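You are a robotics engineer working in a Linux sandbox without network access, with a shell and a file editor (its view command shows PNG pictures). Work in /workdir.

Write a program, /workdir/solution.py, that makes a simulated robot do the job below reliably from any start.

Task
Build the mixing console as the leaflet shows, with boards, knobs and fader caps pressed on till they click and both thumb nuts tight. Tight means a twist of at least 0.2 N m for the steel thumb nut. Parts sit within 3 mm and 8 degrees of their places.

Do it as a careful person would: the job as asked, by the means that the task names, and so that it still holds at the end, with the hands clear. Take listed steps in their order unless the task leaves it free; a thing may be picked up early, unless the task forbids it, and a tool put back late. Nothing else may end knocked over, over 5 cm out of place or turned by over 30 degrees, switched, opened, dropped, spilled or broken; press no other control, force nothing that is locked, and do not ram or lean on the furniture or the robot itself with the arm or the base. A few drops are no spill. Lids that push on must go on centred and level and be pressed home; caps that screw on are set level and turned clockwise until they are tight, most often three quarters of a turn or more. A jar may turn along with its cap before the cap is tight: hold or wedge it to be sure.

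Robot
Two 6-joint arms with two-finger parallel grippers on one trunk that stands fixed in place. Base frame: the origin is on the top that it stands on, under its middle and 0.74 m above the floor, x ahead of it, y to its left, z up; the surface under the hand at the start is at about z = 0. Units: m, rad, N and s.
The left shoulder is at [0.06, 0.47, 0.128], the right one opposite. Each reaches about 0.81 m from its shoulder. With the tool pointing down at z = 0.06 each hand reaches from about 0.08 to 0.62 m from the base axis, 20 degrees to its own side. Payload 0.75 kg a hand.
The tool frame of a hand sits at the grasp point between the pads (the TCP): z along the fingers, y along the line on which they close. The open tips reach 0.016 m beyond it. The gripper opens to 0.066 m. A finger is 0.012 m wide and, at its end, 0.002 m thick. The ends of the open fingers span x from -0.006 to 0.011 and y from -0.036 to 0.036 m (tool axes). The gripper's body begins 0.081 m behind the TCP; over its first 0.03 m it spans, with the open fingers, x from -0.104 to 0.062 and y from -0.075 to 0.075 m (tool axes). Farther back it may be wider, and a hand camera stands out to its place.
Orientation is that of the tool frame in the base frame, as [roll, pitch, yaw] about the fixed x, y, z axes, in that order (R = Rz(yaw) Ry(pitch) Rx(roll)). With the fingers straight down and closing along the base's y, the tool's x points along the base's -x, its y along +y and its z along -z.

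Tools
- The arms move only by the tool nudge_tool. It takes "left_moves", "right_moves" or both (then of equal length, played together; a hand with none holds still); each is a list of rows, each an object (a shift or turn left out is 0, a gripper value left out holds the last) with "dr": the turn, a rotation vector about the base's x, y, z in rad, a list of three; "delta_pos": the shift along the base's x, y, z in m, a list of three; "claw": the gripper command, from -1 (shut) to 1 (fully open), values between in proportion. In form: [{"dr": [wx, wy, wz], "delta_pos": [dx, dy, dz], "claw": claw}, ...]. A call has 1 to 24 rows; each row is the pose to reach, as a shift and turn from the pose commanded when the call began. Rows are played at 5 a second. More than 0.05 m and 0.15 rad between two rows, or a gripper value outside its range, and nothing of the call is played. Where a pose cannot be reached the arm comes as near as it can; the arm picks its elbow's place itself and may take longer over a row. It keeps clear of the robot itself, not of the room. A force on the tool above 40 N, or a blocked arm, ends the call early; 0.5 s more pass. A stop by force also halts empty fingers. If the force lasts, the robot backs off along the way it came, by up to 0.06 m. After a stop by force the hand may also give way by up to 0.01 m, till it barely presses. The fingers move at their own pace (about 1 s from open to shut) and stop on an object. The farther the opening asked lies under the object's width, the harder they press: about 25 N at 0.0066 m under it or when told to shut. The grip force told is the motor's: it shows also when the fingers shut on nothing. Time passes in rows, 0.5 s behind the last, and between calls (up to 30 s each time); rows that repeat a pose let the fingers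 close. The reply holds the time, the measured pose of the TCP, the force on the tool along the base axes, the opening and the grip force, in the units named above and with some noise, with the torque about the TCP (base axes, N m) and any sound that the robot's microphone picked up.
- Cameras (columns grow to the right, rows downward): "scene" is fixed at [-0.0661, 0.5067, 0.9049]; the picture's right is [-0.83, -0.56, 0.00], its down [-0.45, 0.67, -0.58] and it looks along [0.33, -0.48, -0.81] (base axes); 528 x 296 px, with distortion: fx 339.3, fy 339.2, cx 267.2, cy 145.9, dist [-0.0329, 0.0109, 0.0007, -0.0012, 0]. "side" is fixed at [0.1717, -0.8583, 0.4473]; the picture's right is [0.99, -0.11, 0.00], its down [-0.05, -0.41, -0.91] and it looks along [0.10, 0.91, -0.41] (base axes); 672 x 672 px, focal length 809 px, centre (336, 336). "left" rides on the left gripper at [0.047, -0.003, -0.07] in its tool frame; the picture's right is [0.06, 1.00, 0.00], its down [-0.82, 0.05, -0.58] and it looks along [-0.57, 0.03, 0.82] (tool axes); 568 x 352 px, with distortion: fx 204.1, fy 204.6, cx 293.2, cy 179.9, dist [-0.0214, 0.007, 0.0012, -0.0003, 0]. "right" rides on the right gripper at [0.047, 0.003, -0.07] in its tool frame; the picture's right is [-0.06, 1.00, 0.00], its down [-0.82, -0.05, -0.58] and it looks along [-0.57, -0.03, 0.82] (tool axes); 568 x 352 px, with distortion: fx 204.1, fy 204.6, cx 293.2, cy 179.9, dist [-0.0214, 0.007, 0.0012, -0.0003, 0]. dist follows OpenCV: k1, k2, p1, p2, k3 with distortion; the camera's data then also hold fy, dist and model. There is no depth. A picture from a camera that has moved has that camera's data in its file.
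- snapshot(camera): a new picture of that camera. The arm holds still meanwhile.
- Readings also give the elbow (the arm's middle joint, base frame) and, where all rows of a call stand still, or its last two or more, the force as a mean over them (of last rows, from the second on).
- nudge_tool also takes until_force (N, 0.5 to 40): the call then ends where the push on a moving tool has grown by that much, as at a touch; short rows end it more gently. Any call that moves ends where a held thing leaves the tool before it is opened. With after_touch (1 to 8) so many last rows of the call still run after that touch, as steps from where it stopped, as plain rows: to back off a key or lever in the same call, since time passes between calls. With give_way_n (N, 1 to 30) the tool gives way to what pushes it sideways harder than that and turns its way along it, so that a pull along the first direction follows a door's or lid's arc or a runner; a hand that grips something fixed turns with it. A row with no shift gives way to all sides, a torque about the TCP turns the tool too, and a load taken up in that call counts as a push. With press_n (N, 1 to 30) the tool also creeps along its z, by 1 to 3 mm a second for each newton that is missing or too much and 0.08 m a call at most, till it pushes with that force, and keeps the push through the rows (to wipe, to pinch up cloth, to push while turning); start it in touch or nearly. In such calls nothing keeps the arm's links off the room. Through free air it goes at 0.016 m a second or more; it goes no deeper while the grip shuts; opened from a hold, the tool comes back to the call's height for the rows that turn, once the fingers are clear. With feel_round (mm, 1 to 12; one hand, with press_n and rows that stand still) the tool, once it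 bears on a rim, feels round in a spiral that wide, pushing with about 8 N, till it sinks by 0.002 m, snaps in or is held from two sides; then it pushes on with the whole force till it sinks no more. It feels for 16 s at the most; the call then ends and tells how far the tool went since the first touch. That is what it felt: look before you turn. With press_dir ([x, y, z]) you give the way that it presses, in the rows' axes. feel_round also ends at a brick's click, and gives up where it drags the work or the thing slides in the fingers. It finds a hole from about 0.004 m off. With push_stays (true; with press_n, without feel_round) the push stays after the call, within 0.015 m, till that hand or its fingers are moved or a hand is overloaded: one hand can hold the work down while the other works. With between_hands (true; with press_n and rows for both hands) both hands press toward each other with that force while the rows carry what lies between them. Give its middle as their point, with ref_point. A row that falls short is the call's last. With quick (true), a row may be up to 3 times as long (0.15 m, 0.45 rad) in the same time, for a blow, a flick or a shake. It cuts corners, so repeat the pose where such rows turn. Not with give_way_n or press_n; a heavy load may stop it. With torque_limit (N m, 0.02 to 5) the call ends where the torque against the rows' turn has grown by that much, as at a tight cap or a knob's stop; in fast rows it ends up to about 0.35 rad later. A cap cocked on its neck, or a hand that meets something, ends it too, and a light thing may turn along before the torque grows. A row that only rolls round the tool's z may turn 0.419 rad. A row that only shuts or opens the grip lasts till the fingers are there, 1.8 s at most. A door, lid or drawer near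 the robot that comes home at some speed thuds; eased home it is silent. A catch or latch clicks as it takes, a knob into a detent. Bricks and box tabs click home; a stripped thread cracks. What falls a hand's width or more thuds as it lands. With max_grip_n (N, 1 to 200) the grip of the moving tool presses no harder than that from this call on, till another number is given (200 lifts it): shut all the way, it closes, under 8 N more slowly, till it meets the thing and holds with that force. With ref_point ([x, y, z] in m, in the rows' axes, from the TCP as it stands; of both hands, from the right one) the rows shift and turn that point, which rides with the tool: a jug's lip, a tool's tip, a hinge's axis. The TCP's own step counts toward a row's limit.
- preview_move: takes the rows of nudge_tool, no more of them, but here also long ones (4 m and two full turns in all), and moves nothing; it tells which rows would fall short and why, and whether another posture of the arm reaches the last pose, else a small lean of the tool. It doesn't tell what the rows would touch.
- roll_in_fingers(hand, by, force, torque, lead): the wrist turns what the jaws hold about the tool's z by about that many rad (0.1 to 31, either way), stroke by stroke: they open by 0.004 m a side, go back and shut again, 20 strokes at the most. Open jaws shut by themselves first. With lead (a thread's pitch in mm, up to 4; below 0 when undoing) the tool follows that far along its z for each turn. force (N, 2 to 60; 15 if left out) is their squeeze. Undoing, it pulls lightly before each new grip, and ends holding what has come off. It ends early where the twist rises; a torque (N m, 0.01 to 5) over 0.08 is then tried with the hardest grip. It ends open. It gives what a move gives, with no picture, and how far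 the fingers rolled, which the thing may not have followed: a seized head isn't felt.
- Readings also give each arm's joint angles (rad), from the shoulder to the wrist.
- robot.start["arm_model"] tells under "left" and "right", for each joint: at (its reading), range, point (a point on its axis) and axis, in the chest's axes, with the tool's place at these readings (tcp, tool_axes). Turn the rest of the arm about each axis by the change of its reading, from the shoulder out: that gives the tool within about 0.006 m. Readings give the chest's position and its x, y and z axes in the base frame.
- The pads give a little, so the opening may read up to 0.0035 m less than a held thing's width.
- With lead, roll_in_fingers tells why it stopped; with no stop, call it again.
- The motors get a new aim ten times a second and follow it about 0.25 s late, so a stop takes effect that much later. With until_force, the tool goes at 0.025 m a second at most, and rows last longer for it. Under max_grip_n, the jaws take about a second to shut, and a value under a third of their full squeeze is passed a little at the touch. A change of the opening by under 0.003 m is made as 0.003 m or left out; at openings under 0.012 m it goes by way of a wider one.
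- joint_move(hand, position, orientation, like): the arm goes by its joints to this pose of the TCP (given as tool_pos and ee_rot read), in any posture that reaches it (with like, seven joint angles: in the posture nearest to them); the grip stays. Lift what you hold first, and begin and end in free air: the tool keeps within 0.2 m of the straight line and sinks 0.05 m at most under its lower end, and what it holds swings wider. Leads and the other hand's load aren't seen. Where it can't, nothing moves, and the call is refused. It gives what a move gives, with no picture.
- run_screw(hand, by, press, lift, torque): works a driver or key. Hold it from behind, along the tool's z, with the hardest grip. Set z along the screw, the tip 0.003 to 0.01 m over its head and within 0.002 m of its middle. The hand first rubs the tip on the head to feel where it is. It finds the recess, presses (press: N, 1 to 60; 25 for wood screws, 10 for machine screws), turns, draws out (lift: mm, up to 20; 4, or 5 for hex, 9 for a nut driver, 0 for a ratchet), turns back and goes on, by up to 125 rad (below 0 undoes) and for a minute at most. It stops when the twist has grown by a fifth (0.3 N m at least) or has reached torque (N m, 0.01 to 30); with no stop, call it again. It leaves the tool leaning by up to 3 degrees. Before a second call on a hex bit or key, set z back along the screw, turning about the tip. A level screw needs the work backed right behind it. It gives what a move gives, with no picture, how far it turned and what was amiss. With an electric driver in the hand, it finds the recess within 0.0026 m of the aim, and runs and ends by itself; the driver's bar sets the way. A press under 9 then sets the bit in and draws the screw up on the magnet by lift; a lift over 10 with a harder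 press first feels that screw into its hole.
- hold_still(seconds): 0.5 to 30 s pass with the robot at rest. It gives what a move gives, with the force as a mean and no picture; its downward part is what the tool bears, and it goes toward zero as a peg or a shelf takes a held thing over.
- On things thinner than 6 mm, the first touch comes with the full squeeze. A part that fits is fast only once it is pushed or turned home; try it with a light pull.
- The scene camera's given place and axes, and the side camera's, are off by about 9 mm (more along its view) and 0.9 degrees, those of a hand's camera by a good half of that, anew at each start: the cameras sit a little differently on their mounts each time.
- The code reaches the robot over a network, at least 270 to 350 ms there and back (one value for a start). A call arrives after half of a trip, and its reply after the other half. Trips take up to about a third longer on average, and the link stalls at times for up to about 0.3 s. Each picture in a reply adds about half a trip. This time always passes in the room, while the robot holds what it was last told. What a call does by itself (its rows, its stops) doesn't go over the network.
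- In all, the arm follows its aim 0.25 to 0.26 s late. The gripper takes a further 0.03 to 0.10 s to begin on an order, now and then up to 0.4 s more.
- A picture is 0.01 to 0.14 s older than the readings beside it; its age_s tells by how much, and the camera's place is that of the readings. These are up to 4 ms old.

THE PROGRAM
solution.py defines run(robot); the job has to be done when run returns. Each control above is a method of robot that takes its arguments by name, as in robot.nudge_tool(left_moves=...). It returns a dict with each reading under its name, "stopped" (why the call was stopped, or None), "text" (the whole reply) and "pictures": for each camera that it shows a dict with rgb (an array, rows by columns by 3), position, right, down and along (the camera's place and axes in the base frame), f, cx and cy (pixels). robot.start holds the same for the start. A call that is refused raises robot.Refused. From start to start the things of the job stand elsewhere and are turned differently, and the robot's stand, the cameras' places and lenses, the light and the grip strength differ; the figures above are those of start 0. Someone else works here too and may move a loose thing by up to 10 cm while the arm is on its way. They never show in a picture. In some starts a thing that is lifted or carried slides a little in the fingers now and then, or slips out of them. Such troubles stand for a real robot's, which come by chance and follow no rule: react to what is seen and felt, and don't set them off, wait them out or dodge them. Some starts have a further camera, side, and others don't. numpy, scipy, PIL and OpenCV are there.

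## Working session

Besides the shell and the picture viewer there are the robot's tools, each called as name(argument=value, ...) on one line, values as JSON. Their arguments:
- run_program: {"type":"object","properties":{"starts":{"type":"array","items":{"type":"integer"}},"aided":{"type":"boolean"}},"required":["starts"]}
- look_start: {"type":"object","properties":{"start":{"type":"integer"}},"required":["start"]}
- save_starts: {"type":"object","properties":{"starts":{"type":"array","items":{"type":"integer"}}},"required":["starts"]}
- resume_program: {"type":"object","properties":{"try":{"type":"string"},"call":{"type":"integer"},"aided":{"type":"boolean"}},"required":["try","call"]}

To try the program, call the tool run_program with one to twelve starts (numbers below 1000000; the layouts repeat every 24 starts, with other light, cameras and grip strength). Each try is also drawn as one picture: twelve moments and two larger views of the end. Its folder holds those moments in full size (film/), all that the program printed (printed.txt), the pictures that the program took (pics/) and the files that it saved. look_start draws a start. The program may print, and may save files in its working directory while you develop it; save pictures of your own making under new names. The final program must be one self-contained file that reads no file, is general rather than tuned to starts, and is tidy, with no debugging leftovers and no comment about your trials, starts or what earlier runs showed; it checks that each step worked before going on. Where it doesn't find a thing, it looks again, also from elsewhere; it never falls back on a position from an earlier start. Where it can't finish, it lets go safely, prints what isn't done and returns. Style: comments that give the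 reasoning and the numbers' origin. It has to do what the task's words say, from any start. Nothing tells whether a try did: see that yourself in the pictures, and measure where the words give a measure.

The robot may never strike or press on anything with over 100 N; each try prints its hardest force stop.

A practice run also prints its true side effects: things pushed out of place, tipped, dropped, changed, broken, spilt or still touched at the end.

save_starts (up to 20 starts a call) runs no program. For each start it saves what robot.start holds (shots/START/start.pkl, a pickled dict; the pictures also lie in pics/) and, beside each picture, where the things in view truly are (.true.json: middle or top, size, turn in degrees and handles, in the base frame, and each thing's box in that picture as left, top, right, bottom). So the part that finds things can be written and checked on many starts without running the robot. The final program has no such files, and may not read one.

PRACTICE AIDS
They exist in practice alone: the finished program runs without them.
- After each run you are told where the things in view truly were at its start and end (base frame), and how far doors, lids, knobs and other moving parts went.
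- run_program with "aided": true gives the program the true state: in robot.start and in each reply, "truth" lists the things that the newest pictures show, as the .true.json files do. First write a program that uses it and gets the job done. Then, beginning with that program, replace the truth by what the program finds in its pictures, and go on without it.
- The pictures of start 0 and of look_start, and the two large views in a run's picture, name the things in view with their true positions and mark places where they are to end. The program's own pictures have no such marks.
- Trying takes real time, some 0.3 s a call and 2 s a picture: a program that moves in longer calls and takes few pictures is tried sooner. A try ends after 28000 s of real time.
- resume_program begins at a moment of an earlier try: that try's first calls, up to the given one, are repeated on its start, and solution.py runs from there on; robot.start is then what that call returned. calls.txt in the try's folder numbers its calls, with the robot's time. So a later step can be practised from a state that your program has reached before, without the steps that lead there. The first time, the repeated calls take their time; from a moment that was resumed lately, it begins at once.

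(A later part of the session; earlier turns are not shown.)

View /workdir/v/a.png

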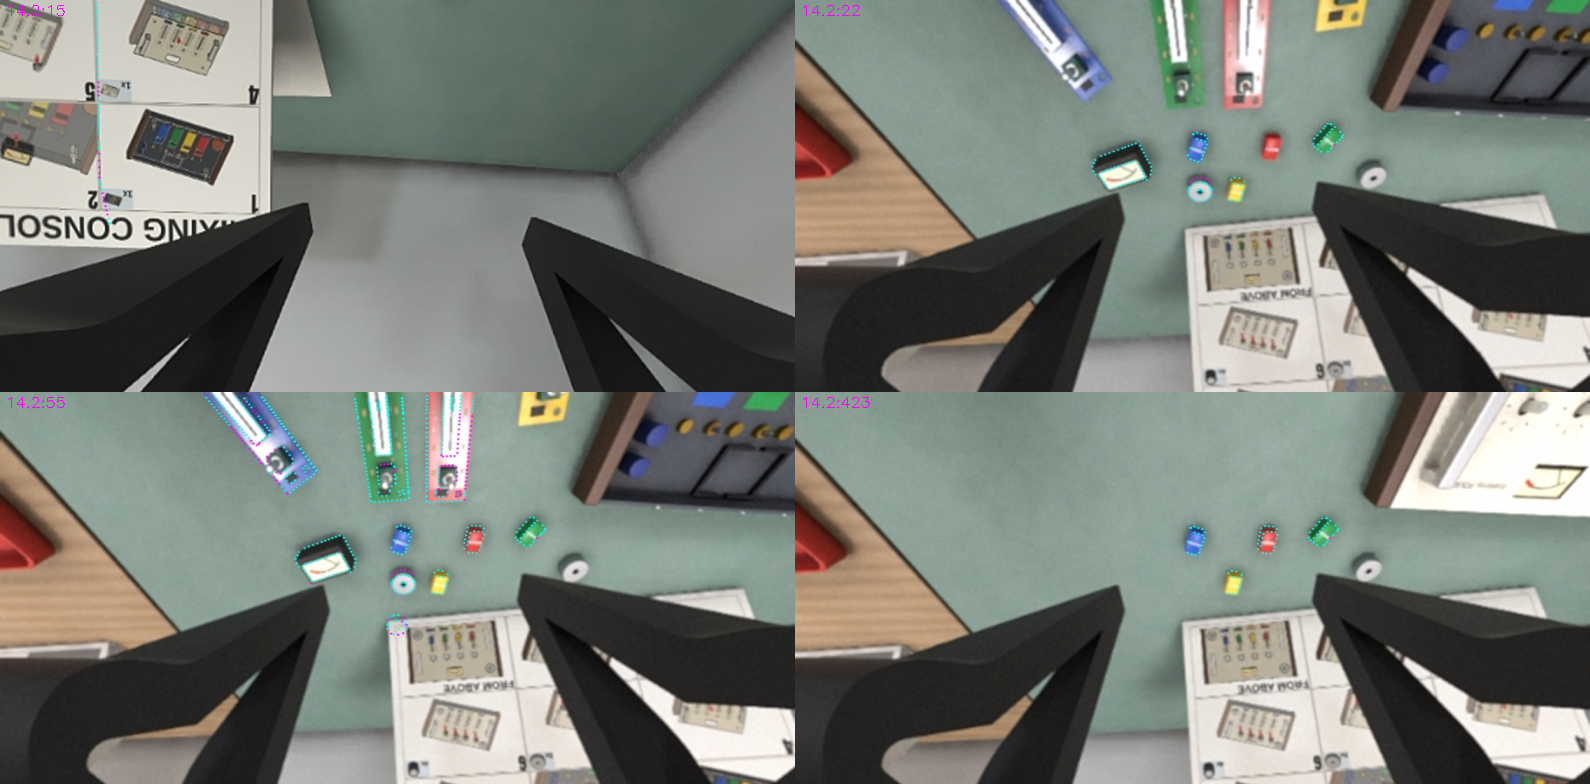

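```bash
cd /workdir && ls && wc -l src/*.py dev/*.py && cat mk && cat src/a_geom.py src/b_shape.py src/c_parts.py
```

```text
__pycache__
cfg.json
dev
lay.py
mk
nt
old
pics
runs
shots
solution.py
src
start0
states.txt
truth_tab.py
v
   102 src/a_geom.py
   113 src/b_shape.py
    88 src/c_parts.py
   220 src/d_view.py
    45 src/e_fingers.py
    38 src/f_arm.py
   123 src/g_belief.py
   216 src/h_motion.py
   134 src/i_spot.py
   174 src/j_sight.py
   177 src/k_plan.py
   166 src/l_work.py
   229 src/m_job.py
    29 dev/ba0.py
    44 dev/ba1.py
    42 dev/base0.py
    16 dev/crop.py
    74 dev/dbg.py
    20 dev/det0.py
    23 dev/det1.py
    17 dev/det2.py
    32 dev/det3.py
     7 dev/det4.py
     2 dev/dv.py
    19 dev/e1.py
    33 dev/e2.py
    26 dev/e3.py
    90 dev/e4.py
    46 dev/e5.py
   125 dev/e6.py
    39 dev/e7.py
     4 dev/ed.py
    21 dev/err1.py
    28 dev/err2.py
    26 dev/fing0.py
    40 dev/fing1.py
    13 dev/fr2.py
    21 dev/fr3.py
    19 dev/fr4.py
     9 dev/fr5.py
    20 dev/fric0.py
    22 dev/fric1.py
    20 dev/kin0.py
    14 dev/lib.py
    45 dev/mock.py
    18 dev/mock0.py
    26 dev/mont.py
    10 dev/ov.py
    10 dev/ovc.py
    15 dev/plot.py
    63 dev/pmodels.py
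    41 dev/rect0.py
  2994 total
#!/bin/bash
# dev build; optional JSON config
cd /workdir; (echo 'import os; os.environ["OMP_NUM_THREADS"] = os.environ["OPENBLAS_NUM_THREADS"] = "1"'; cat src/[a-y]_*.py dev/dbg.py) > solution.py; echo "${1:-{\}}" > cfg.json; python3 -m py_compile solution.py
import collections
import itertools

import cv2
import numpy as np
from scipy.spatial.transform import Rotation

MM = 1e-3
DEG = np.pi / 180
HANDS = ("left", "right")
UP = np.array([0.0, 0.0, 1.0])


# ---------------------------------------------------------------------------
# Poses. A pose is a 4x4 matrix; a small change of pose is a 6-vector: a
# rotation vector, then a shift.
# ---------------------------------------------------------------------------

def turn(vector):
    return Rotation.from_rotvec(vector).as_matrix()


def turn_of(matrix):
    return Rotation.from_matrix(matrix).as_rotvec()


def pose(place=(0, 0, 0), axes=None, yaw=0.0):
    result = np.eye(4)
    result[:3, :3] = turn(UP * yaw) if axes is None else axes
    result[:3, 3] = place
    return result


def inverse(frame):
    return pose(-frame[:3, :3].T @ frame[:3, 3], frame[:3, :3].T)


def apply(frame, points):
    return np.asarray(points, float) @ frame[:3, :3].T + frame[:3, 3]


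def twist(change):
    return pose(change[3:], turn(change[:3]))


def twist_of(frame):
    return np.r_[turn_of(frame[:3, :3]), frame[:3, 3]]


def adjoint(frame):
    """Takes a small change given in the frame's own axes to its parent's."""
    result = np.zeros((6, 6))
    result[:3, :3] = result[3:, 3:] = frame[:3, :3]
    result[3:, :3] = np.cross(frame[:3, 3], frame[:3, :3].T).T
    return result


def carried(covariance, frame):
    """Takes the covariance of such a change to the parent's axes."""
    return adjoint(frame) @ covariance @ adjoint(frame).T


def step_between(start, end):
    """The turn and shift, along the room's axes, that take one pose to another."""
    return np.r_[turn_of(end[:3, :3] @ start[:3, :3].T), end[:3, 3] - start[:3, 3]]


def stepped(frame, step):
    return pose(frame[:3, 3] + step[3:], turn(step[:3]) @ frame[:3, :3])


def raised(frame, height):
    return pose(frame[:3, 3] + UP * height, frame[:3, :3])


def yaw_of(frame):
    return np.arctan2(frame[1, 0] - frame[0, 1], frame[0, 0] + frame[1, 1])


def tilt_of(frame):
    return np.arccos(np.clip(frame[2, 2], -1, 1))


def wrap(angle, period=2 * np.pi):
    return (angle + period / 2) % period - period / 2


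def norm(vectors):
    return np.linalg.norm(vectors, axis=-1)


def grid(low, high, step):
    """Points on the table, centred between two corners."""
    lines = [(a + b) / 2 + step * (np.arange(int((b - a) / step) + 1) - int((b - a) / step) / 2)
             for a, b in zip(low[:2], high[:2])]
    return np.stack(np.meshgrid(*lines, [0.0], indexing="ij"), axis=-1)[:, :, 0]


def spread(degrees, millimetres):
    """Covariance of a pose from its deviations (one number, or one for each axis)."""
    return np.diag(np.r_[np.ones(3) * degrees * DEG, np.ones(3) * millimetres * MM] ** 2)


# ---------------------------------------------------------------------------
# Shapes: upright boxes and cylinders with a colour for top and sides.
# ---------------------------------------------------------------------------

def box(x, y, width, depth, foot, top, colour, side=None, traced=True, is_round=False):
    """A solid in mm. One that isn't traced only hides what lies behind it."""
    if side is None:
        side = 0.5 * np.array(colour)  # the light comes from above
    return ((x, y, (foot + top) / 2), (width / 2, depth / 2, (top - foot) / 2),
            is_round, colour, side, traced)


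def cylinder(x, y, diameter, foot, top, colour, side=None, traced=True):
    return box(x, y, diameter, diameter, foot, top, colour, side, traced, True)


def patch(x, y, width, depth, level, colour, traced=True):
    """A print or a hole: a solid too thin to have sides."""
    return box(x, y, width, depth, level, level + 0.02, colour, colour, traced)


def disc(x, y, diameter, level, colour, traced=True):
    return cylinder(x, y, diameter, level, level + 0.02, colour, colour, traced)


class Shape:
    def __init__(self, solids, shiny=False):
        self.shiny = shiny  # bright in the open, but dark where it mirrors the hand
        middle, half, self.round, self.top, self.side, self.traced = (
            np.array(column) for column in zip(*solids))
        self.middle, self.half = middle * MM, half * MM
        self.low = (self.middle - self.half).min(axis=0)
        self.high = (self.middle + self.half).max(axis=0)
        self.centre = (self.low + self.high) / 2
        self.radius = norm(self.high - self.centre)
        self.corners = np.array(list(itertools.product(*zip(self.low, self.high))))
        self.fixed_edges = self._join(
            edge for index in np.flatnonzero(self.traced) for edge in self._rims(index))
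        # Points all over it, for keeping the hands clear.
        skin = [edge[0][::4] for index in np.flatnonzero(self.half[:, 2] > 0.1 * MM) for edge in self._rims(index)]
        skin += [grid(middle - half, middle + half, 0.015).reshape(-1, 3) + UP * (middle + half)
                 for middle, half in zip(self.middle[~self.round], self.half[~self.round])]
        self.skin = np.vstack(skin)

    @staticmethod
    def _join(edges):
        return [np.concatenate(column) for column in zip(*edges)]

    @staticmethod
    def _line(index, middle, along, half):
        """Points 1 mm apart, their directions, their solid, their number on the edge."""
        count = max(1, int(2 * half / MM) - 1)
        steps = np.arange(count) - (count - 1) / 2
        return (middle + np.outer(steps * MM, along), np.tile(along, (count, 1)),
                np.full(count, index), np.arange(count))

    def _rims(self, index):
        middle, half, axes = self.middle[index], self.half[index], np.eye(3)
        levels = (1, -1) if half[2] > 0.1 * MM else (1,)
        for level in levels:
            centre = middle + UP * level * half[2]
            if self.round[index]:
                count = int(2 * np.pi * half[0] / MM)
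                angle = np.arange(count) * 2 * np.pi / count
                out = np.c_[np.cos(angle), np.sin(angle), np.zeros(count)]
                yield centre + out * half[0], np.cross(UP, out), np.full(count, index), np.arange(count)
                continue
            for axis, sign in itertools.product((0, 1), (1, -1)):
                yield self._line(index, centre + sign * half * axes[1 - axis], axes[axis], half[axis])
        if not self.round[index] and half[2] > 2 * MM:
            for signs in itertools.product((1, -1), (1, -1), (0,)):
                yield self._line(index, middle + half * signs, UP, half[2])

    def edges(self, eye):
        """All edges, with the cylinders' outlines as they lie when seen from the eye."""
        edges = [self.fixed_edges]
        for index in np.flatnonzero(self.traced & self.round & (self.half[:, 2] > 2 * MM)):
            away, radius = (eye - self.middle[index])[:2], self.half[index, 0]
            if norm(away) > radius:
                for sign in (1, -1):
                    angle = np.arctan2(away[1], away[0]) + sign * np.arccos(radius / norm(away))
                    middle = self.middle[index] + radius * np.array([np.cos(angle), np.sin(angle), 0])
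                    edges.append(self._line(index, middle, UP, self.half[index, 2]))
        return self._join(edges)

    def cast(self, eye, rays):
        """For each ray the multiple of it at which it meets the shape, and the colour there."""
        depth, colour = np.full(len(rays), np.inf), np.zeros((len(rays), 3))
        rays = np.where(np.abs(rays) < 1e-9, 1e-9, rays)
        offset = self.middle - eye
        # Only a ray that meets a solid's bounding sphere gets the exact test.
        along = (rays / norm(rays)[:, None]) @ offset.T
        ray, solid = np.nonzero(along ** 2 > norm(offset) ** 2 - norm(self.half) ** 2)
        if not len(ray):
            return depth, colour
        way, offset, half = rays[ray], offset[solid], self.half[solid]
        enter, leave = offset / way - half / np.abs(way), offset / way + half / np.abs(way)
        wall_in, wall_out = enter[:, :2].max(axis=1), leave[:, :2].min(axis=1)
        flat = (way[:, :2] ** 2).sum(axis=1)
        nearest = (way[:, :2] * offset[:, :2]).sum(axis=1) / flat
        chord = nearest ** 2 - ((offset[:, :2] ** 2).sum(axis=1) - half[:, 0] ** 2) / flat
        chord = np.sign(chord) * np.sqrt(np.abs(chord))
        wall_in = np.where(self.round[solid], nearest - chord, wall_in)
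        wall_out = np.where(self.round[solid], nearest + chord, wall_out)
        first = np.maximum(wall_in, enter[:, 2])
        hits = np.flatnonzero((first <= np.minimum(wall_out, leave[:, 2])) & (first > 0))
        hits = hits[np.argsort(-first[hits])]  # the nearest hit is written last
        on_top = (enter[hits, 2] >= wall_in[hits]) & (way[hits, 2] < 0)
        depth[ray[hits]] = first[hits]
        colour[ray[hits]] = np.where(on_top[:, None], self.top[solid[hits]], self.side[solid[hits]])
        return depth, colour



# ---------------------------------------------------------------------------
# The kit, measured from close pictures (mm). Each part has its origin under
# its middle, x to the right and y towards the back of the finished console.
# ---------------------------------------------------------------------------

COLOURS = {"red": (195, 55, 50), "yellow": (225, 185, 45), "green": (45, 135, 65), "blue": (50, 90, 185)}
LANES = dict(zip(COLOURS, (-60, -20, 20, 60)))  # the leaflet's order, from the left
STUDS = ((100, -58), (-100, 58))
HANDLES = ((103, 28), (-103, -28))
BLACK, WHITE, STEEL, SLATE = (35, 35, 35), (235, 235, 230), (190, 190, 190), (62, 62, 68)
FLOOR, BOARD_LEVEL, PLATE_LEVEL = 6, 12, 28  # the heights in the case at which parts rest
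PIN_TOP, LEVER_TOP, SHAFT_TOP, STUD_TOP = 21, 30, 32, 48
BOARD_Y, METER_Y = -18, 58  # in the case
LEVER_Y, SHAFT_Y = -22, 32  # on a board


def case_shape():
    solids = [box(0, 0, 244, 163, 0, FLOOR, SLATE, traced=False)]
    for name, x in LANES.items():
        solids += [patch(x, BOARD_Y, 26.3, 72.3, 6.3, COLOURS[name]), box(x, -1, 19.7, 5.9, 6.3, 11.5, (55, 55, 55))]
        for y in (BOARD_Y - 48, BOARD_Y + 48):
            solids += [cylinder(x + side, y, 8, FLOOR, BOARD_LEVEL, (200, 160, 65), (60, 45, 20)) for side in (11, -11)]
            solids.append(cylinder(x - 11, y, 4, BOARD_LEVEL, PIN_TOP, (90, 80, 70), (70, 55, 40), False))
    frame = dict(foot=FLOOR, top=11.7, colour=(55, 55, 55), side=(20, 20, 20))
    for side, stud in zip((1, -1), STUDS):
        solids += [box(side * 126.9, 0, 11.4, 167.2, 0, 30.2, (120, 85, 70), (50, 35, 25)),
                   box(0, side * 81, 242, 2.9, 0, PLATE_LEVEL, SLATE),
                   cylinder(*stud, 6, PLATE_LEVEL, STUD_TOP - 1, STEEL, (150, 145, 135), False),
                   cylinder(*stud, 13, FLOOR, PLATE_LEVEL, (170, 165, 155), (55, 55, 52)),
                   box(side * 26.1, METER_Y, 2.9, 37, **frame)]
        solids += [box(side * 15, METER_Y + y, 21, 2.9, **frame) for y in (17, -17)]
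    solids.append(cylinder(-99, -50, 33, FLOOR, 22, (175, 100, 50), (70, 35, 15), False))
    solids += [cylinder(99, y, 13.6, FLOOR, 24.6, (55, 60, 115), (20, 20, 50)) for y in (35, 56)]
    return Shape(solids)


def plate_shape():
    hole = (75, 90, 82)
    solids = [box(0, 0, 240.2, 165.2, 0, 2, (215, 210, 190)), patch(0, METER_Y, 41.9, 23.9, 2, hole)]
    for name, x in LANES.items():
        solids += [patch(x, -31, 5, 53.8, 2, hole), disc(x, BOARD_Y + SHAFT_Y, 8.8, 2, hole),
                   patch(x, -71, 23.9, 7.9, 2, COLOURS[name])]
    for stud, (x, y) in zip(STUDS, HANDLES):
        # The polished handles mirror what is round them, so their edges aren't used.
        solids += [disc(*stud, 7, 2, hole), box(x, y, 10.5, 64, 16.5, 27, STEEL, (140, 138, 128), False)]
        solids += [box(x, y + end, 8, 8, 2, 16.5, STEEL, (140, 138, 128), False) for end in (27, -27)]
    return Shape(solids)


def board_shape(colour):
    return Shape([box(0, 0, 34, 108, 0, 1.6, colour),
                  disc(-11, 48, 4.8, 1.6, (95, 115, 100)), disc(-11, -48, 4.8, 1.6, (95, 115, 100)),
                  box(0, -13, 12, 58, 1.6, 12.6, (215, 215, 215), 0.6 * np.array(colour) + 20),
                  patch(0, -13, 2, 50, 12.6, BLACK),
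                  box(0, LEVER_Y, 1.7, 8, 12.6, LEVER_TOP - 0.7, STEEL, (110, 108, 90)),
                  box(0, SHAFT_Y, 13.7, 13.7, 1.6, 12.4, (45, 80, 65)),
                  cylinder(0, SHAFT_Y, 6, 12.4, SHAFT_TOP, STEEL, (150, 150, 145), False),
                  box(4, 46, 9.8, 5.8, 1.6, 3.6, (50, 50, 50))])


def meter_shape():
    return Shape([box(0, 0, 48, 29.8, 0, 21.1, (50, 48, 48)), patch(0, 2.3, 42.9, 20.2, 21.1, (240, 230, 185)),
                  patch(11, 5, 8, 3, 21.12, COLOURS["red"], False)])


def cap_shape(colour):
    return Shape([box(0, 0, 13.8, 21.9, 0, 12.5, colour, 0.62 * np.array(colour) - 12),
                  patch(0, 0, 12.3, 1.8, 12.5, WHITE)])


def knob_shape():
    return Shape([cylinder(0, 0, 18, 0, 14.8, BLACK, (28, 28, 28)), cylinder(0, 0, 16.4, 14.8, 17, BLACK, BLACK),
                  disc(0, 0, 12.8, 17, (175, 175, 175))])


def nut_shape():
    return Shape([cylinder(0, 0, 24.2, 4, 14, (205, 203, 200), (80, 90, 82)),
                  cylinder(0, 0, 16, 0, 4, STEEL, (50, 60, 50), False), disc(0, 0, 6.2, 14, BLACK)], shiny=True)


def leaflet_shape():
    """An A3 card. Only its lower part is traced: the rest is seen against the wall."""
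    return Shape([box(0, 148.5, 420, 297, -2, 0, WHITE, WHITE, False), patch(0, 50, 420, 100, 0, WHITE)])


LEAFLET_REST = pose([0, -0.04, 0.004], turn([60 * DEG, 0, 0]))  # it leans back on its easel
```

```bash
cd /workdir && cat src/d_view.py src/e_fingers.py src/f_arm.py
```

```text
# ---------------------------------------------------------------------------
# Fitting a shape's edges to a picture.
# ---------------------------------------------------------------------------

# Brightness and two colour differences. Colour counts more, since shadows
# change little but the brightness.
OPPONENT = np.array([[0.33, 0.34, 0.33], [0.8, -0.8, 0.0], [0.45, 0.45, -0.9]], np.float32)


class View:
    """One picture with its lens. Points are given in the camera's frame."""

    def __init__(self, picture):
        self.rgb = np.asarray(picture["rgb"], np.uint8)
        self.size = np.array(self.rgb.shape[1::-1])
        self.focal = np.array([picture["f"], picture.get("fy", picture["f"])])
        self.centre = np.array([picture["cx"], picture["cy"]]) - 0.5  # counted from a pixel's middle
        self.dist = np.array(picture.get("dist", np.zeros(5)), float)
        self.smooth = cv2.GaussianBlur(self.rgb.astype(np.float32), (0, 0), 0.7)
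        self.open = np.ones(self.rgb.shape[:2], np.uint8)  # 0 where the fingers are

    def project(self, points):
        depth = np.maximum(points[..., 2], 1e-3)
        x, y = np.clip(points[..., 0] / depth, -3, 3), np.clip(points[..., 1] / depth, -3, 3)
        k1, k2, p1, p2, k3 = self.dist
        r2 = x * x + y * y
        gain = 1 + r2 * (k1 + r2 * (k2 + r2 * k3))
        bent = np.stack([x * gain + 2 * p1 * x * y + p2 * (r2 + 2 * x * x),
                         y * gain + 2 * p2 * x * y + p1 * (r2 + 2 * y * y)], axis=-1)
        return bent * self.focal + self.centre

    def rays(self, pixels):
        flat = (np.asarray(pixels, float).reshape(-1, 1, 2) - self.centre) / self.focal
        flat = cv2.undistortPoints(flat, np.eye(3), self.dist).reshape(-1, 2)
        return np.c_[flat, np.ones(len(flat))]

    def shows(self, pixels):
        inside = ((pixels > 2) & (pixels < self.size - 3)).all(axis=-1)
        index = np.clip(np.rint(pixels), 0, self.size - 1).astype(int)
        return inside & (self.open[index[..., 1], index[..., 0]] > 0)

    def colours(self, pixels):
        """Colours at a two-dimensional array of pixel positions."""
        return cv2.remap(self.smooth, pixels.astype(np.float32), None, cv2.INTER_LINEAR,
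                         borderMode=cv2.BORDER_REPLICATE)


def cast_all(bodies, rays, background):
    """Casts rays from the camera at (shape, pose in the camera's frame) pairs."""
    depth, colour = np.full(len(rays), np.inf), np.tile(np.asarray(background, float), (len(rays), 1))
    for shape, frame in bodies:
        near, tint = shape.cast(inverse(frame)[:3, 3], rays @ frame[:3, :3])
        closer = near < depth
        depth[closer], colour[closer] = near[closer], tint[closer]
    return depth, colour


class Trace:
    """Edge points of a body that a view should show, and the colours on their two sides."""

    def __init__(self, points, along, before, after, solid, shiny=False):
        self.points, self.along, self.shiny = points, along, shiny
        self.weights = np.bincount(solid)[solid] ** -0.5  # so that small details count beside long edges
        self.step, self.brightness = (after - before) @ OPPONENT.T, (after + before).mean(axis=1) / 2
        self.contrast = np.full(len(points), 50.0) if shiny else norm(self.step)

    def __len__(self):
        return len(self.points)

    def locate(self, view, frame):
        """The points' pixels, and unit vectors across the edges."""
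        pixels = view.project(apply(frame, self.points))
        step = view.project(apply(frame, self.points + 0.1 * MM * self.along)) - pixels
        return pixels, np.c_[-step[:, 1], step[:, 0]] / np.maximum(norm(step), 1e-9)[:, None]

    def slopes(self, view, frame, pixels, across):
        """How far each edge moves across itself (pixels) with a change of the body's pose."""
        moved = view.project(apply(frame, self.points[None] + 1e-5 * np.eye(3)[:, None]))
        shift = ((moved - pixels) * across).sum(axis=2).T / 1e-5
        return np.c_[np.cross(self.points, shift), shift]


def trace(view, shape, frame, others, background, gap=3.0):
    """Picks the visible edges with some contrast, a point about every gap pixels."""
    points, along, solid, number = shape.edges(inverse(frame)[:3, 3])
    seen = apply(frame, points)
    pixels = view.project(seen)
    step = view.project(apply(frame, points + MM * along)) - pixels
    stride = np.maximum(1, np.rint(gap / np.maximum(norm(step), 0.01))).astype(int)
    keep = np.flatnonzero((number % stride == stride // 2) & (seen[:, 2] > 0.02) & view.shows(pixels))
    bodies = [(shape, frame)] + list(others)
    if len(keep):
        depth, _ = cast_all(bodies, seen[keep], background)
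        keep = keep[(1 - depth) * norm(seen[keep]) < 0.4 * MM]
    if not len(keep):
        return Trace(*np.zeros((4, 0, 3)), keep)
    across = np.c_[-step[keep, 1], step[keep, 0]] / np.maximum(norm(step[keep]), 1e-9)[:, None]
    # A face narrower than the blur has no edge of its own, so each side has to
    # keep its colour for two pixels.
    beside = pixels[keep] + np.array([-2.0, -0.6, 0.6, 2.0])[:, None, None] * across
    colour = cast_all(bodies, view.rays(beside), background)[1].reshape(4, -1, 3)
    change = norm(np.diff(colour, axis=0) @ OPPONENT.T)
    clear = (change[1] > 36) & (np.maximum(change[0], change[2]) < 0.6 * change[1])
    keep = keep[clear]
    return Trace(points[keep], along[keep], colour[1][clear], colour[2][clear], solid[keep], shape.shiny)


def edge_candidates(view, edges, pixels, across, reach):
    """Searches across each edge for steps of the expected colours.

    Returns up to three offsets (pixels) for each point, and their worth from 0 to 1.
    """
    offsets = np.arange(-reach - 2, reach + 2.25, 0.5)
    line = pixels[:, None] + offsets[None, :, None] * across[:, None]
    profile = view.colours(line) @ OPPONENT.T
    slope, contrast = profile[:, 4:] - profile[:, :-4], edges.contrast[:, None]
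    match = norm(slope) if edges.shiny else (slope * edges.step[:, None]).sum(axis=2) / contrast
    low, mid, high = match[:, :-2], match[:, 1:-1], match[:, 2:]
    # In a shadow both sides are darker, and so the step is smaller.
    light = (profile[:, 3:-3, 0] + 10) / (edges.brightness[:, None] + 10)
    strength = np.clip(mid / (0.4 * contrast * np.clip(light, 0.5, 1.2)), 0, 1)
    likeness = np.clip(mid / (norm(slope[:, 1:-1]) + 1e-6), 0, 1)
    worth = (strength * likeness) ** 2 * ((mid > low) & (mid >= high) & (mid > 4))
    worth = worth * view.shows(line[:, 3:-3])
    best = np.argsort(-worth, axis=1)[:, :3]
    low, mid, high, worth = (np.take_along_axis(a, best, axis=1) for a in (low, mid, high, worth))
    fraction = np.clip(0.5 * (high - low) / np.maximum(2 * mid - low - high, 1e-6), -0.5, 0.5)
    return offsets[3:-3][best] + 0.5 * fraction, worth


EDGE_NOISE = 1.0  # pixels; more than one point's scatter, as neighbours err together


class Fit:
    """A body's pose in the camera's frame, and how well the picture bears it out."""

    def __init__(self, frame, information=None, pull=None, share=0.0, count=0):
        self.frame = frame
        self.information, self.pull = information, pull  # the edges' normal equations there
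        self.share, self.count = share, count  # share of the count of edge points that match
        self.inexact = spread(0.08, 0.12)  # what all edges may have wrong together

    def evidence(self, prior, covariance):
        """How well a prior explains the edges, as the logarithm of a likelihood."""
        covariance = covariance + self.inexact
        pull = self.pull - self.information @ twist_of(inverse(self.frame) @ prior)
        narrowing = np.eye(6) + self.information @ covariance
        return (pull @ covariance @ np.linalg.solve(narrowing, pull) - np.linalg.slogdet(narrowing)[1]) / 2

    def gain(self, prior, covariance, leeway):
        """How much better the edges are explained if the body has slid."""
        return self.evidence(prior, covariance + leeway) - self.evidence(prior, covariance)


def fit_edges(view, make_trace, start, prior, covariance, reaches=(6, 3)):
    """Moves a body from start till its edges lie on the picture's.

    Each point may belong to any step near it or to none; the tolerance shrinks
    as the pose settles. The prior holds what the picture can't tell.
    """
    frame, stiffness = start, np.linalg.inv(covariance)
    for reach in reaches:
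        edges = make_trace(frame)
        if len(edges) < 6:
            return Fit(frame)
        pixels, across = edges.locate(view, frame)
        slopes = edges.slopes(view, frame, pixels, across)
        offsets, worth = edge_candidates(view, edges, pixels, across, reach)
        back = stiffness @ twist_of(inverse(frame) @ prior)
        change = np.zeros(6)
        for tolerance in np.geomspace(0.6 * reach, max(0.45, 0.12 * reach), 7):
            miss = offsets - (slopes @ change)[:, None]
            belief = worth * np.exp(-0.5 * (miss / tolerance) ** 2)
            belief /= belief.sum(axis=1, keepdims=True) + 0.15
            noise = max(EDGE_NOISE, tolerance) ** 2
            information = (slopes.T * belief.sum(axis=1)) @ slopes / noise
            pull = slopes.T @ (belief * offsets).sum(axis=1) / noise
            change = np.linalg.solve(information + stiffness, pull + back)
        frame = frame @ twist(change)
    matched = ((np.abs(miss) < 1.0) & (worth > 0.12)).any(axis=1)
    share = np.average(matched, weights=edges.weights)
    result = Fit(frame, information, pull - information @ change, share, len(edges))  #DEV
    result.dev = dict(edges=edges, matched=matched); return result  #DEV
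    return Fit(frame, information, pull - information @ change, share, len(edges))


def best_guess(view, edges, frame, changes, width):
    """Of many changes of a pose, the one with the right colours width pixels beside its edges."""
    pick = np.unique(np.linspace(0, len(edges) - 1, 70).astype(int))
    turns = frame[:3, :3] @ turn(changes[:, :3])
    seen = edges.points[pick] @ turns.transpose(0, 2, 1) + apply(frame, changes[:, 3:])[:, None]
    pixels = view.project(seen.astype(np.float32))
    across = edges.locate(view, frame)[1][pick] * width
    step = (view.colours(pixels + across) - view.colours(pixels - across)) @ OPPONENT.T
    contrast = edges.contrast[pick]
    match = norm(step) if edges.shiny else np.maximum((step * edges.step[pick]).sum(axis=2) / contrast, 0)
    score = np.minimum(match / (0.35 * contrast), 1) * (match / (norm(step) + 1e-6)) ** 2
    return frame @ twist(changes[np.argmax((score * view.shows(pixels)).sum(axis=1))])


GUESSES = np.vstack([np.zeros(6), np.random.default_rng(0).normal(size=(899, 6))])


def search(view, make_trace, frame, covariance):
    """Tries poses all over what the covariance allows, then closer round the best one."""
    scales, axes = np.linalg.eigh(covariance)
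    root = axes * np.sqrt(np.maximum(scales, 0))
    for _ in range(4):
        edges = make_trace(frame)
        if len(edges) < 6:
            break
        doubt = np.percentile(norm(edges.slopes(view, frame, *edges.locate(view, frame)) @ root), 75)
        if doubt < 1.8:
            break
        guesses = GUESSES[:int(np.clip(15 * doubt ** 2, 100, len(GUESSES)))]
        frame = best_guess(view, edges, frame, 1.3 * guesses @ root.T, np.clip(0.45 * doubt, 1.5, 7))
        root = root * 0.4
    return frame


# ---------------------------------------------------------------------------
# The fingers as their own camera sees them. They tell how the camera sits on
# its mount, and they hide part of each picture.
# ---------------------------------------------------------------------------

# Straight outline edges of the finger on the tool's +y side (mm, tool axes, y
# from its pad), triangulated from pictures at several openings: along the
# back, across the tip, and along the far side of the pad.
FINGER_EDGES = np.array([[[18.96, 25.15, -35.97], [8.27, 1.75, 17.23]],
                         [[5.32, -0.08, 17.32], [-3.97, -0.07, 15.68]],
                         [[-2.07, 0.08, 14.89], [-28.24, 7.5, -56.78]]])
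# The stretch of each edge that is clear of corners and of the finger's root.
FINGER_STRETCHES = (np.linspace(0.35, 0.95, 24), np.linspace(0.2, 0.8, 8), np.linspace(0.05, 0.9, 30))
# The rounded root of the finger, which stands out towards the camera.
FINGER_ROOT = np.array([[22.8, 5.6, -44.7], [23.2, 25.6, -43.4], [24.3, 26.4, -49.3], [23.0, 45.0, -56.4],
                        [14.6, 45.0, -65.8], [14.6, 28.0, -65.8], [11.1, 7.0, -65.9]])


def on_finger(points, side, opening):
    return (points * MM + [0, opening / 2, 0]) * [1, side, 1]


def finger_trace(view, tool, opening):
    """The fingers' edges in the tool's frame; tool is that frame in the camera's."""
    points, along = [], []
    for side in (1, -1):
        for (start, end), stretch in zip(on_finger(FINGER_EDGES, side, opening), FINGER_STRETCHES):
            points.append(start + np.outer(stretch, end - start))
            along.append(np.tile(side * (end - start) / norm(end - start), (len(stretch), 1)))
    points, along = np.concatenate(points), np.concatenate(along)
    keep = view.shows(view.project(apply(tool, points)))
    dark, behind = np.full((keep.sum(), 3), 35.0), np.full((keep.sum(), 3), 125.0)
    return Trace(points[keep], along[keep], dark, behind, np.zeros(keep.sum(), int))


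def hide_fingers(view, tool, opening):
    for side in (1, -1):
        edges = view.project(apply(tool, on_finger(FINGER_EDGES.reshape(-1, 3), side, opening)))
        root = view.project(apply(tool, on_finger(FINGER_ROOT, side, opening)))
        for corners in (np.vstack([edges, root[-2:]]), root):
            hull = cv2.convexHull(np.rint(corners).astype(np.int32))
            cv2.fillConvexPoly(view.open, hull, 0)
            cv2.polylines(view.open, [hull], True, 0, 5)



# ---------------------------------------------------------------------------
# The arm's geometry, from its arm_model with all joints at zero: it then
# points straight up. Joints: waist, shoulder, elbow, forearm, wrist, roll.
# ---------------------------------------------------------------------------

UPPER_ARM = np.array([0.0595, 0.0, 0.3])
FOREARM, WRIST_TO_TOOL = 0.3, 0.2
JOINT_AXES = np.eye(3)[[2, 1, 1, 2, 1, 2]]
JOINT_LINKS = np.array([[0, 0, 0], UPPER_ARM, [0, 0, 0], UP * FOREARM, [0, 0, 0], UP * WRIST_TO_TOOL])
JOINT_LOW = np.array([-3.054, -1.815, 0.035, -3.054, -1.833, -3.054])
JOINT_HIGH = np.array([3.054, 1.222, 3.107, 3.054, 2.199, 3.054])


def forward(angles):
    """The tool's pose from the shoulder, and how each joint moves it (a column each, in the tool's axes)."""
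    frame, screws = np.eye(4), []
    for axis, link, turned in zip(JOINT_AXES, JOINT_LINKS, turn(JOINT_AXES * np.c_[angles])):
        way = frame[:3, :3] @ axis
        screws.append(np.r_[way, np.cross(frame[:3, 3], way)])
        frame = frame @ pose(turned @ link, turned)
    return frame, adjoint(inverse(frame)) @ np.array(screws).T


def backward(tool):
    """Joint angles for a tool pose (elbow up, wrist bent down), or None if it is too far."""
    wrist = apply(tool, -UP * WRIST_TO_TOOL)
    span, upper = norm(wrist), norm(UPPER_ARM)
    if not 0.12 < span < upper + FOREARM:
        return None
    slope = np.arctan2(norm(wrist[:2]), wrist[2])
    first = slope - np.arccos((span ** 2 + upper ** 2 - FOREARM ** 2) / (2 * span * upper))
    second = slope + np.arccos((span ** 2 + FOREARM ** 2 - upper ** 2) / (2 * span * FOREARM))
    waist, lift = np.arctan2(wrist[1], wrist[0]), first - np.arctan2(UPPER_ARM[0], UPPER_ARM[2])
    rest = (turn(UP * waist) @ turn([0, second, 0])).T @ tool[:3, :3]
    return np.array([waist, lift, second - lift, np.arctan2(rest[1, 2], rest[0, 2]),
                     np.arccos(np.clip(rest[2, 2], -1, 1)), np.arctan2(rest[2, 1], -rest[2, 0])])
```

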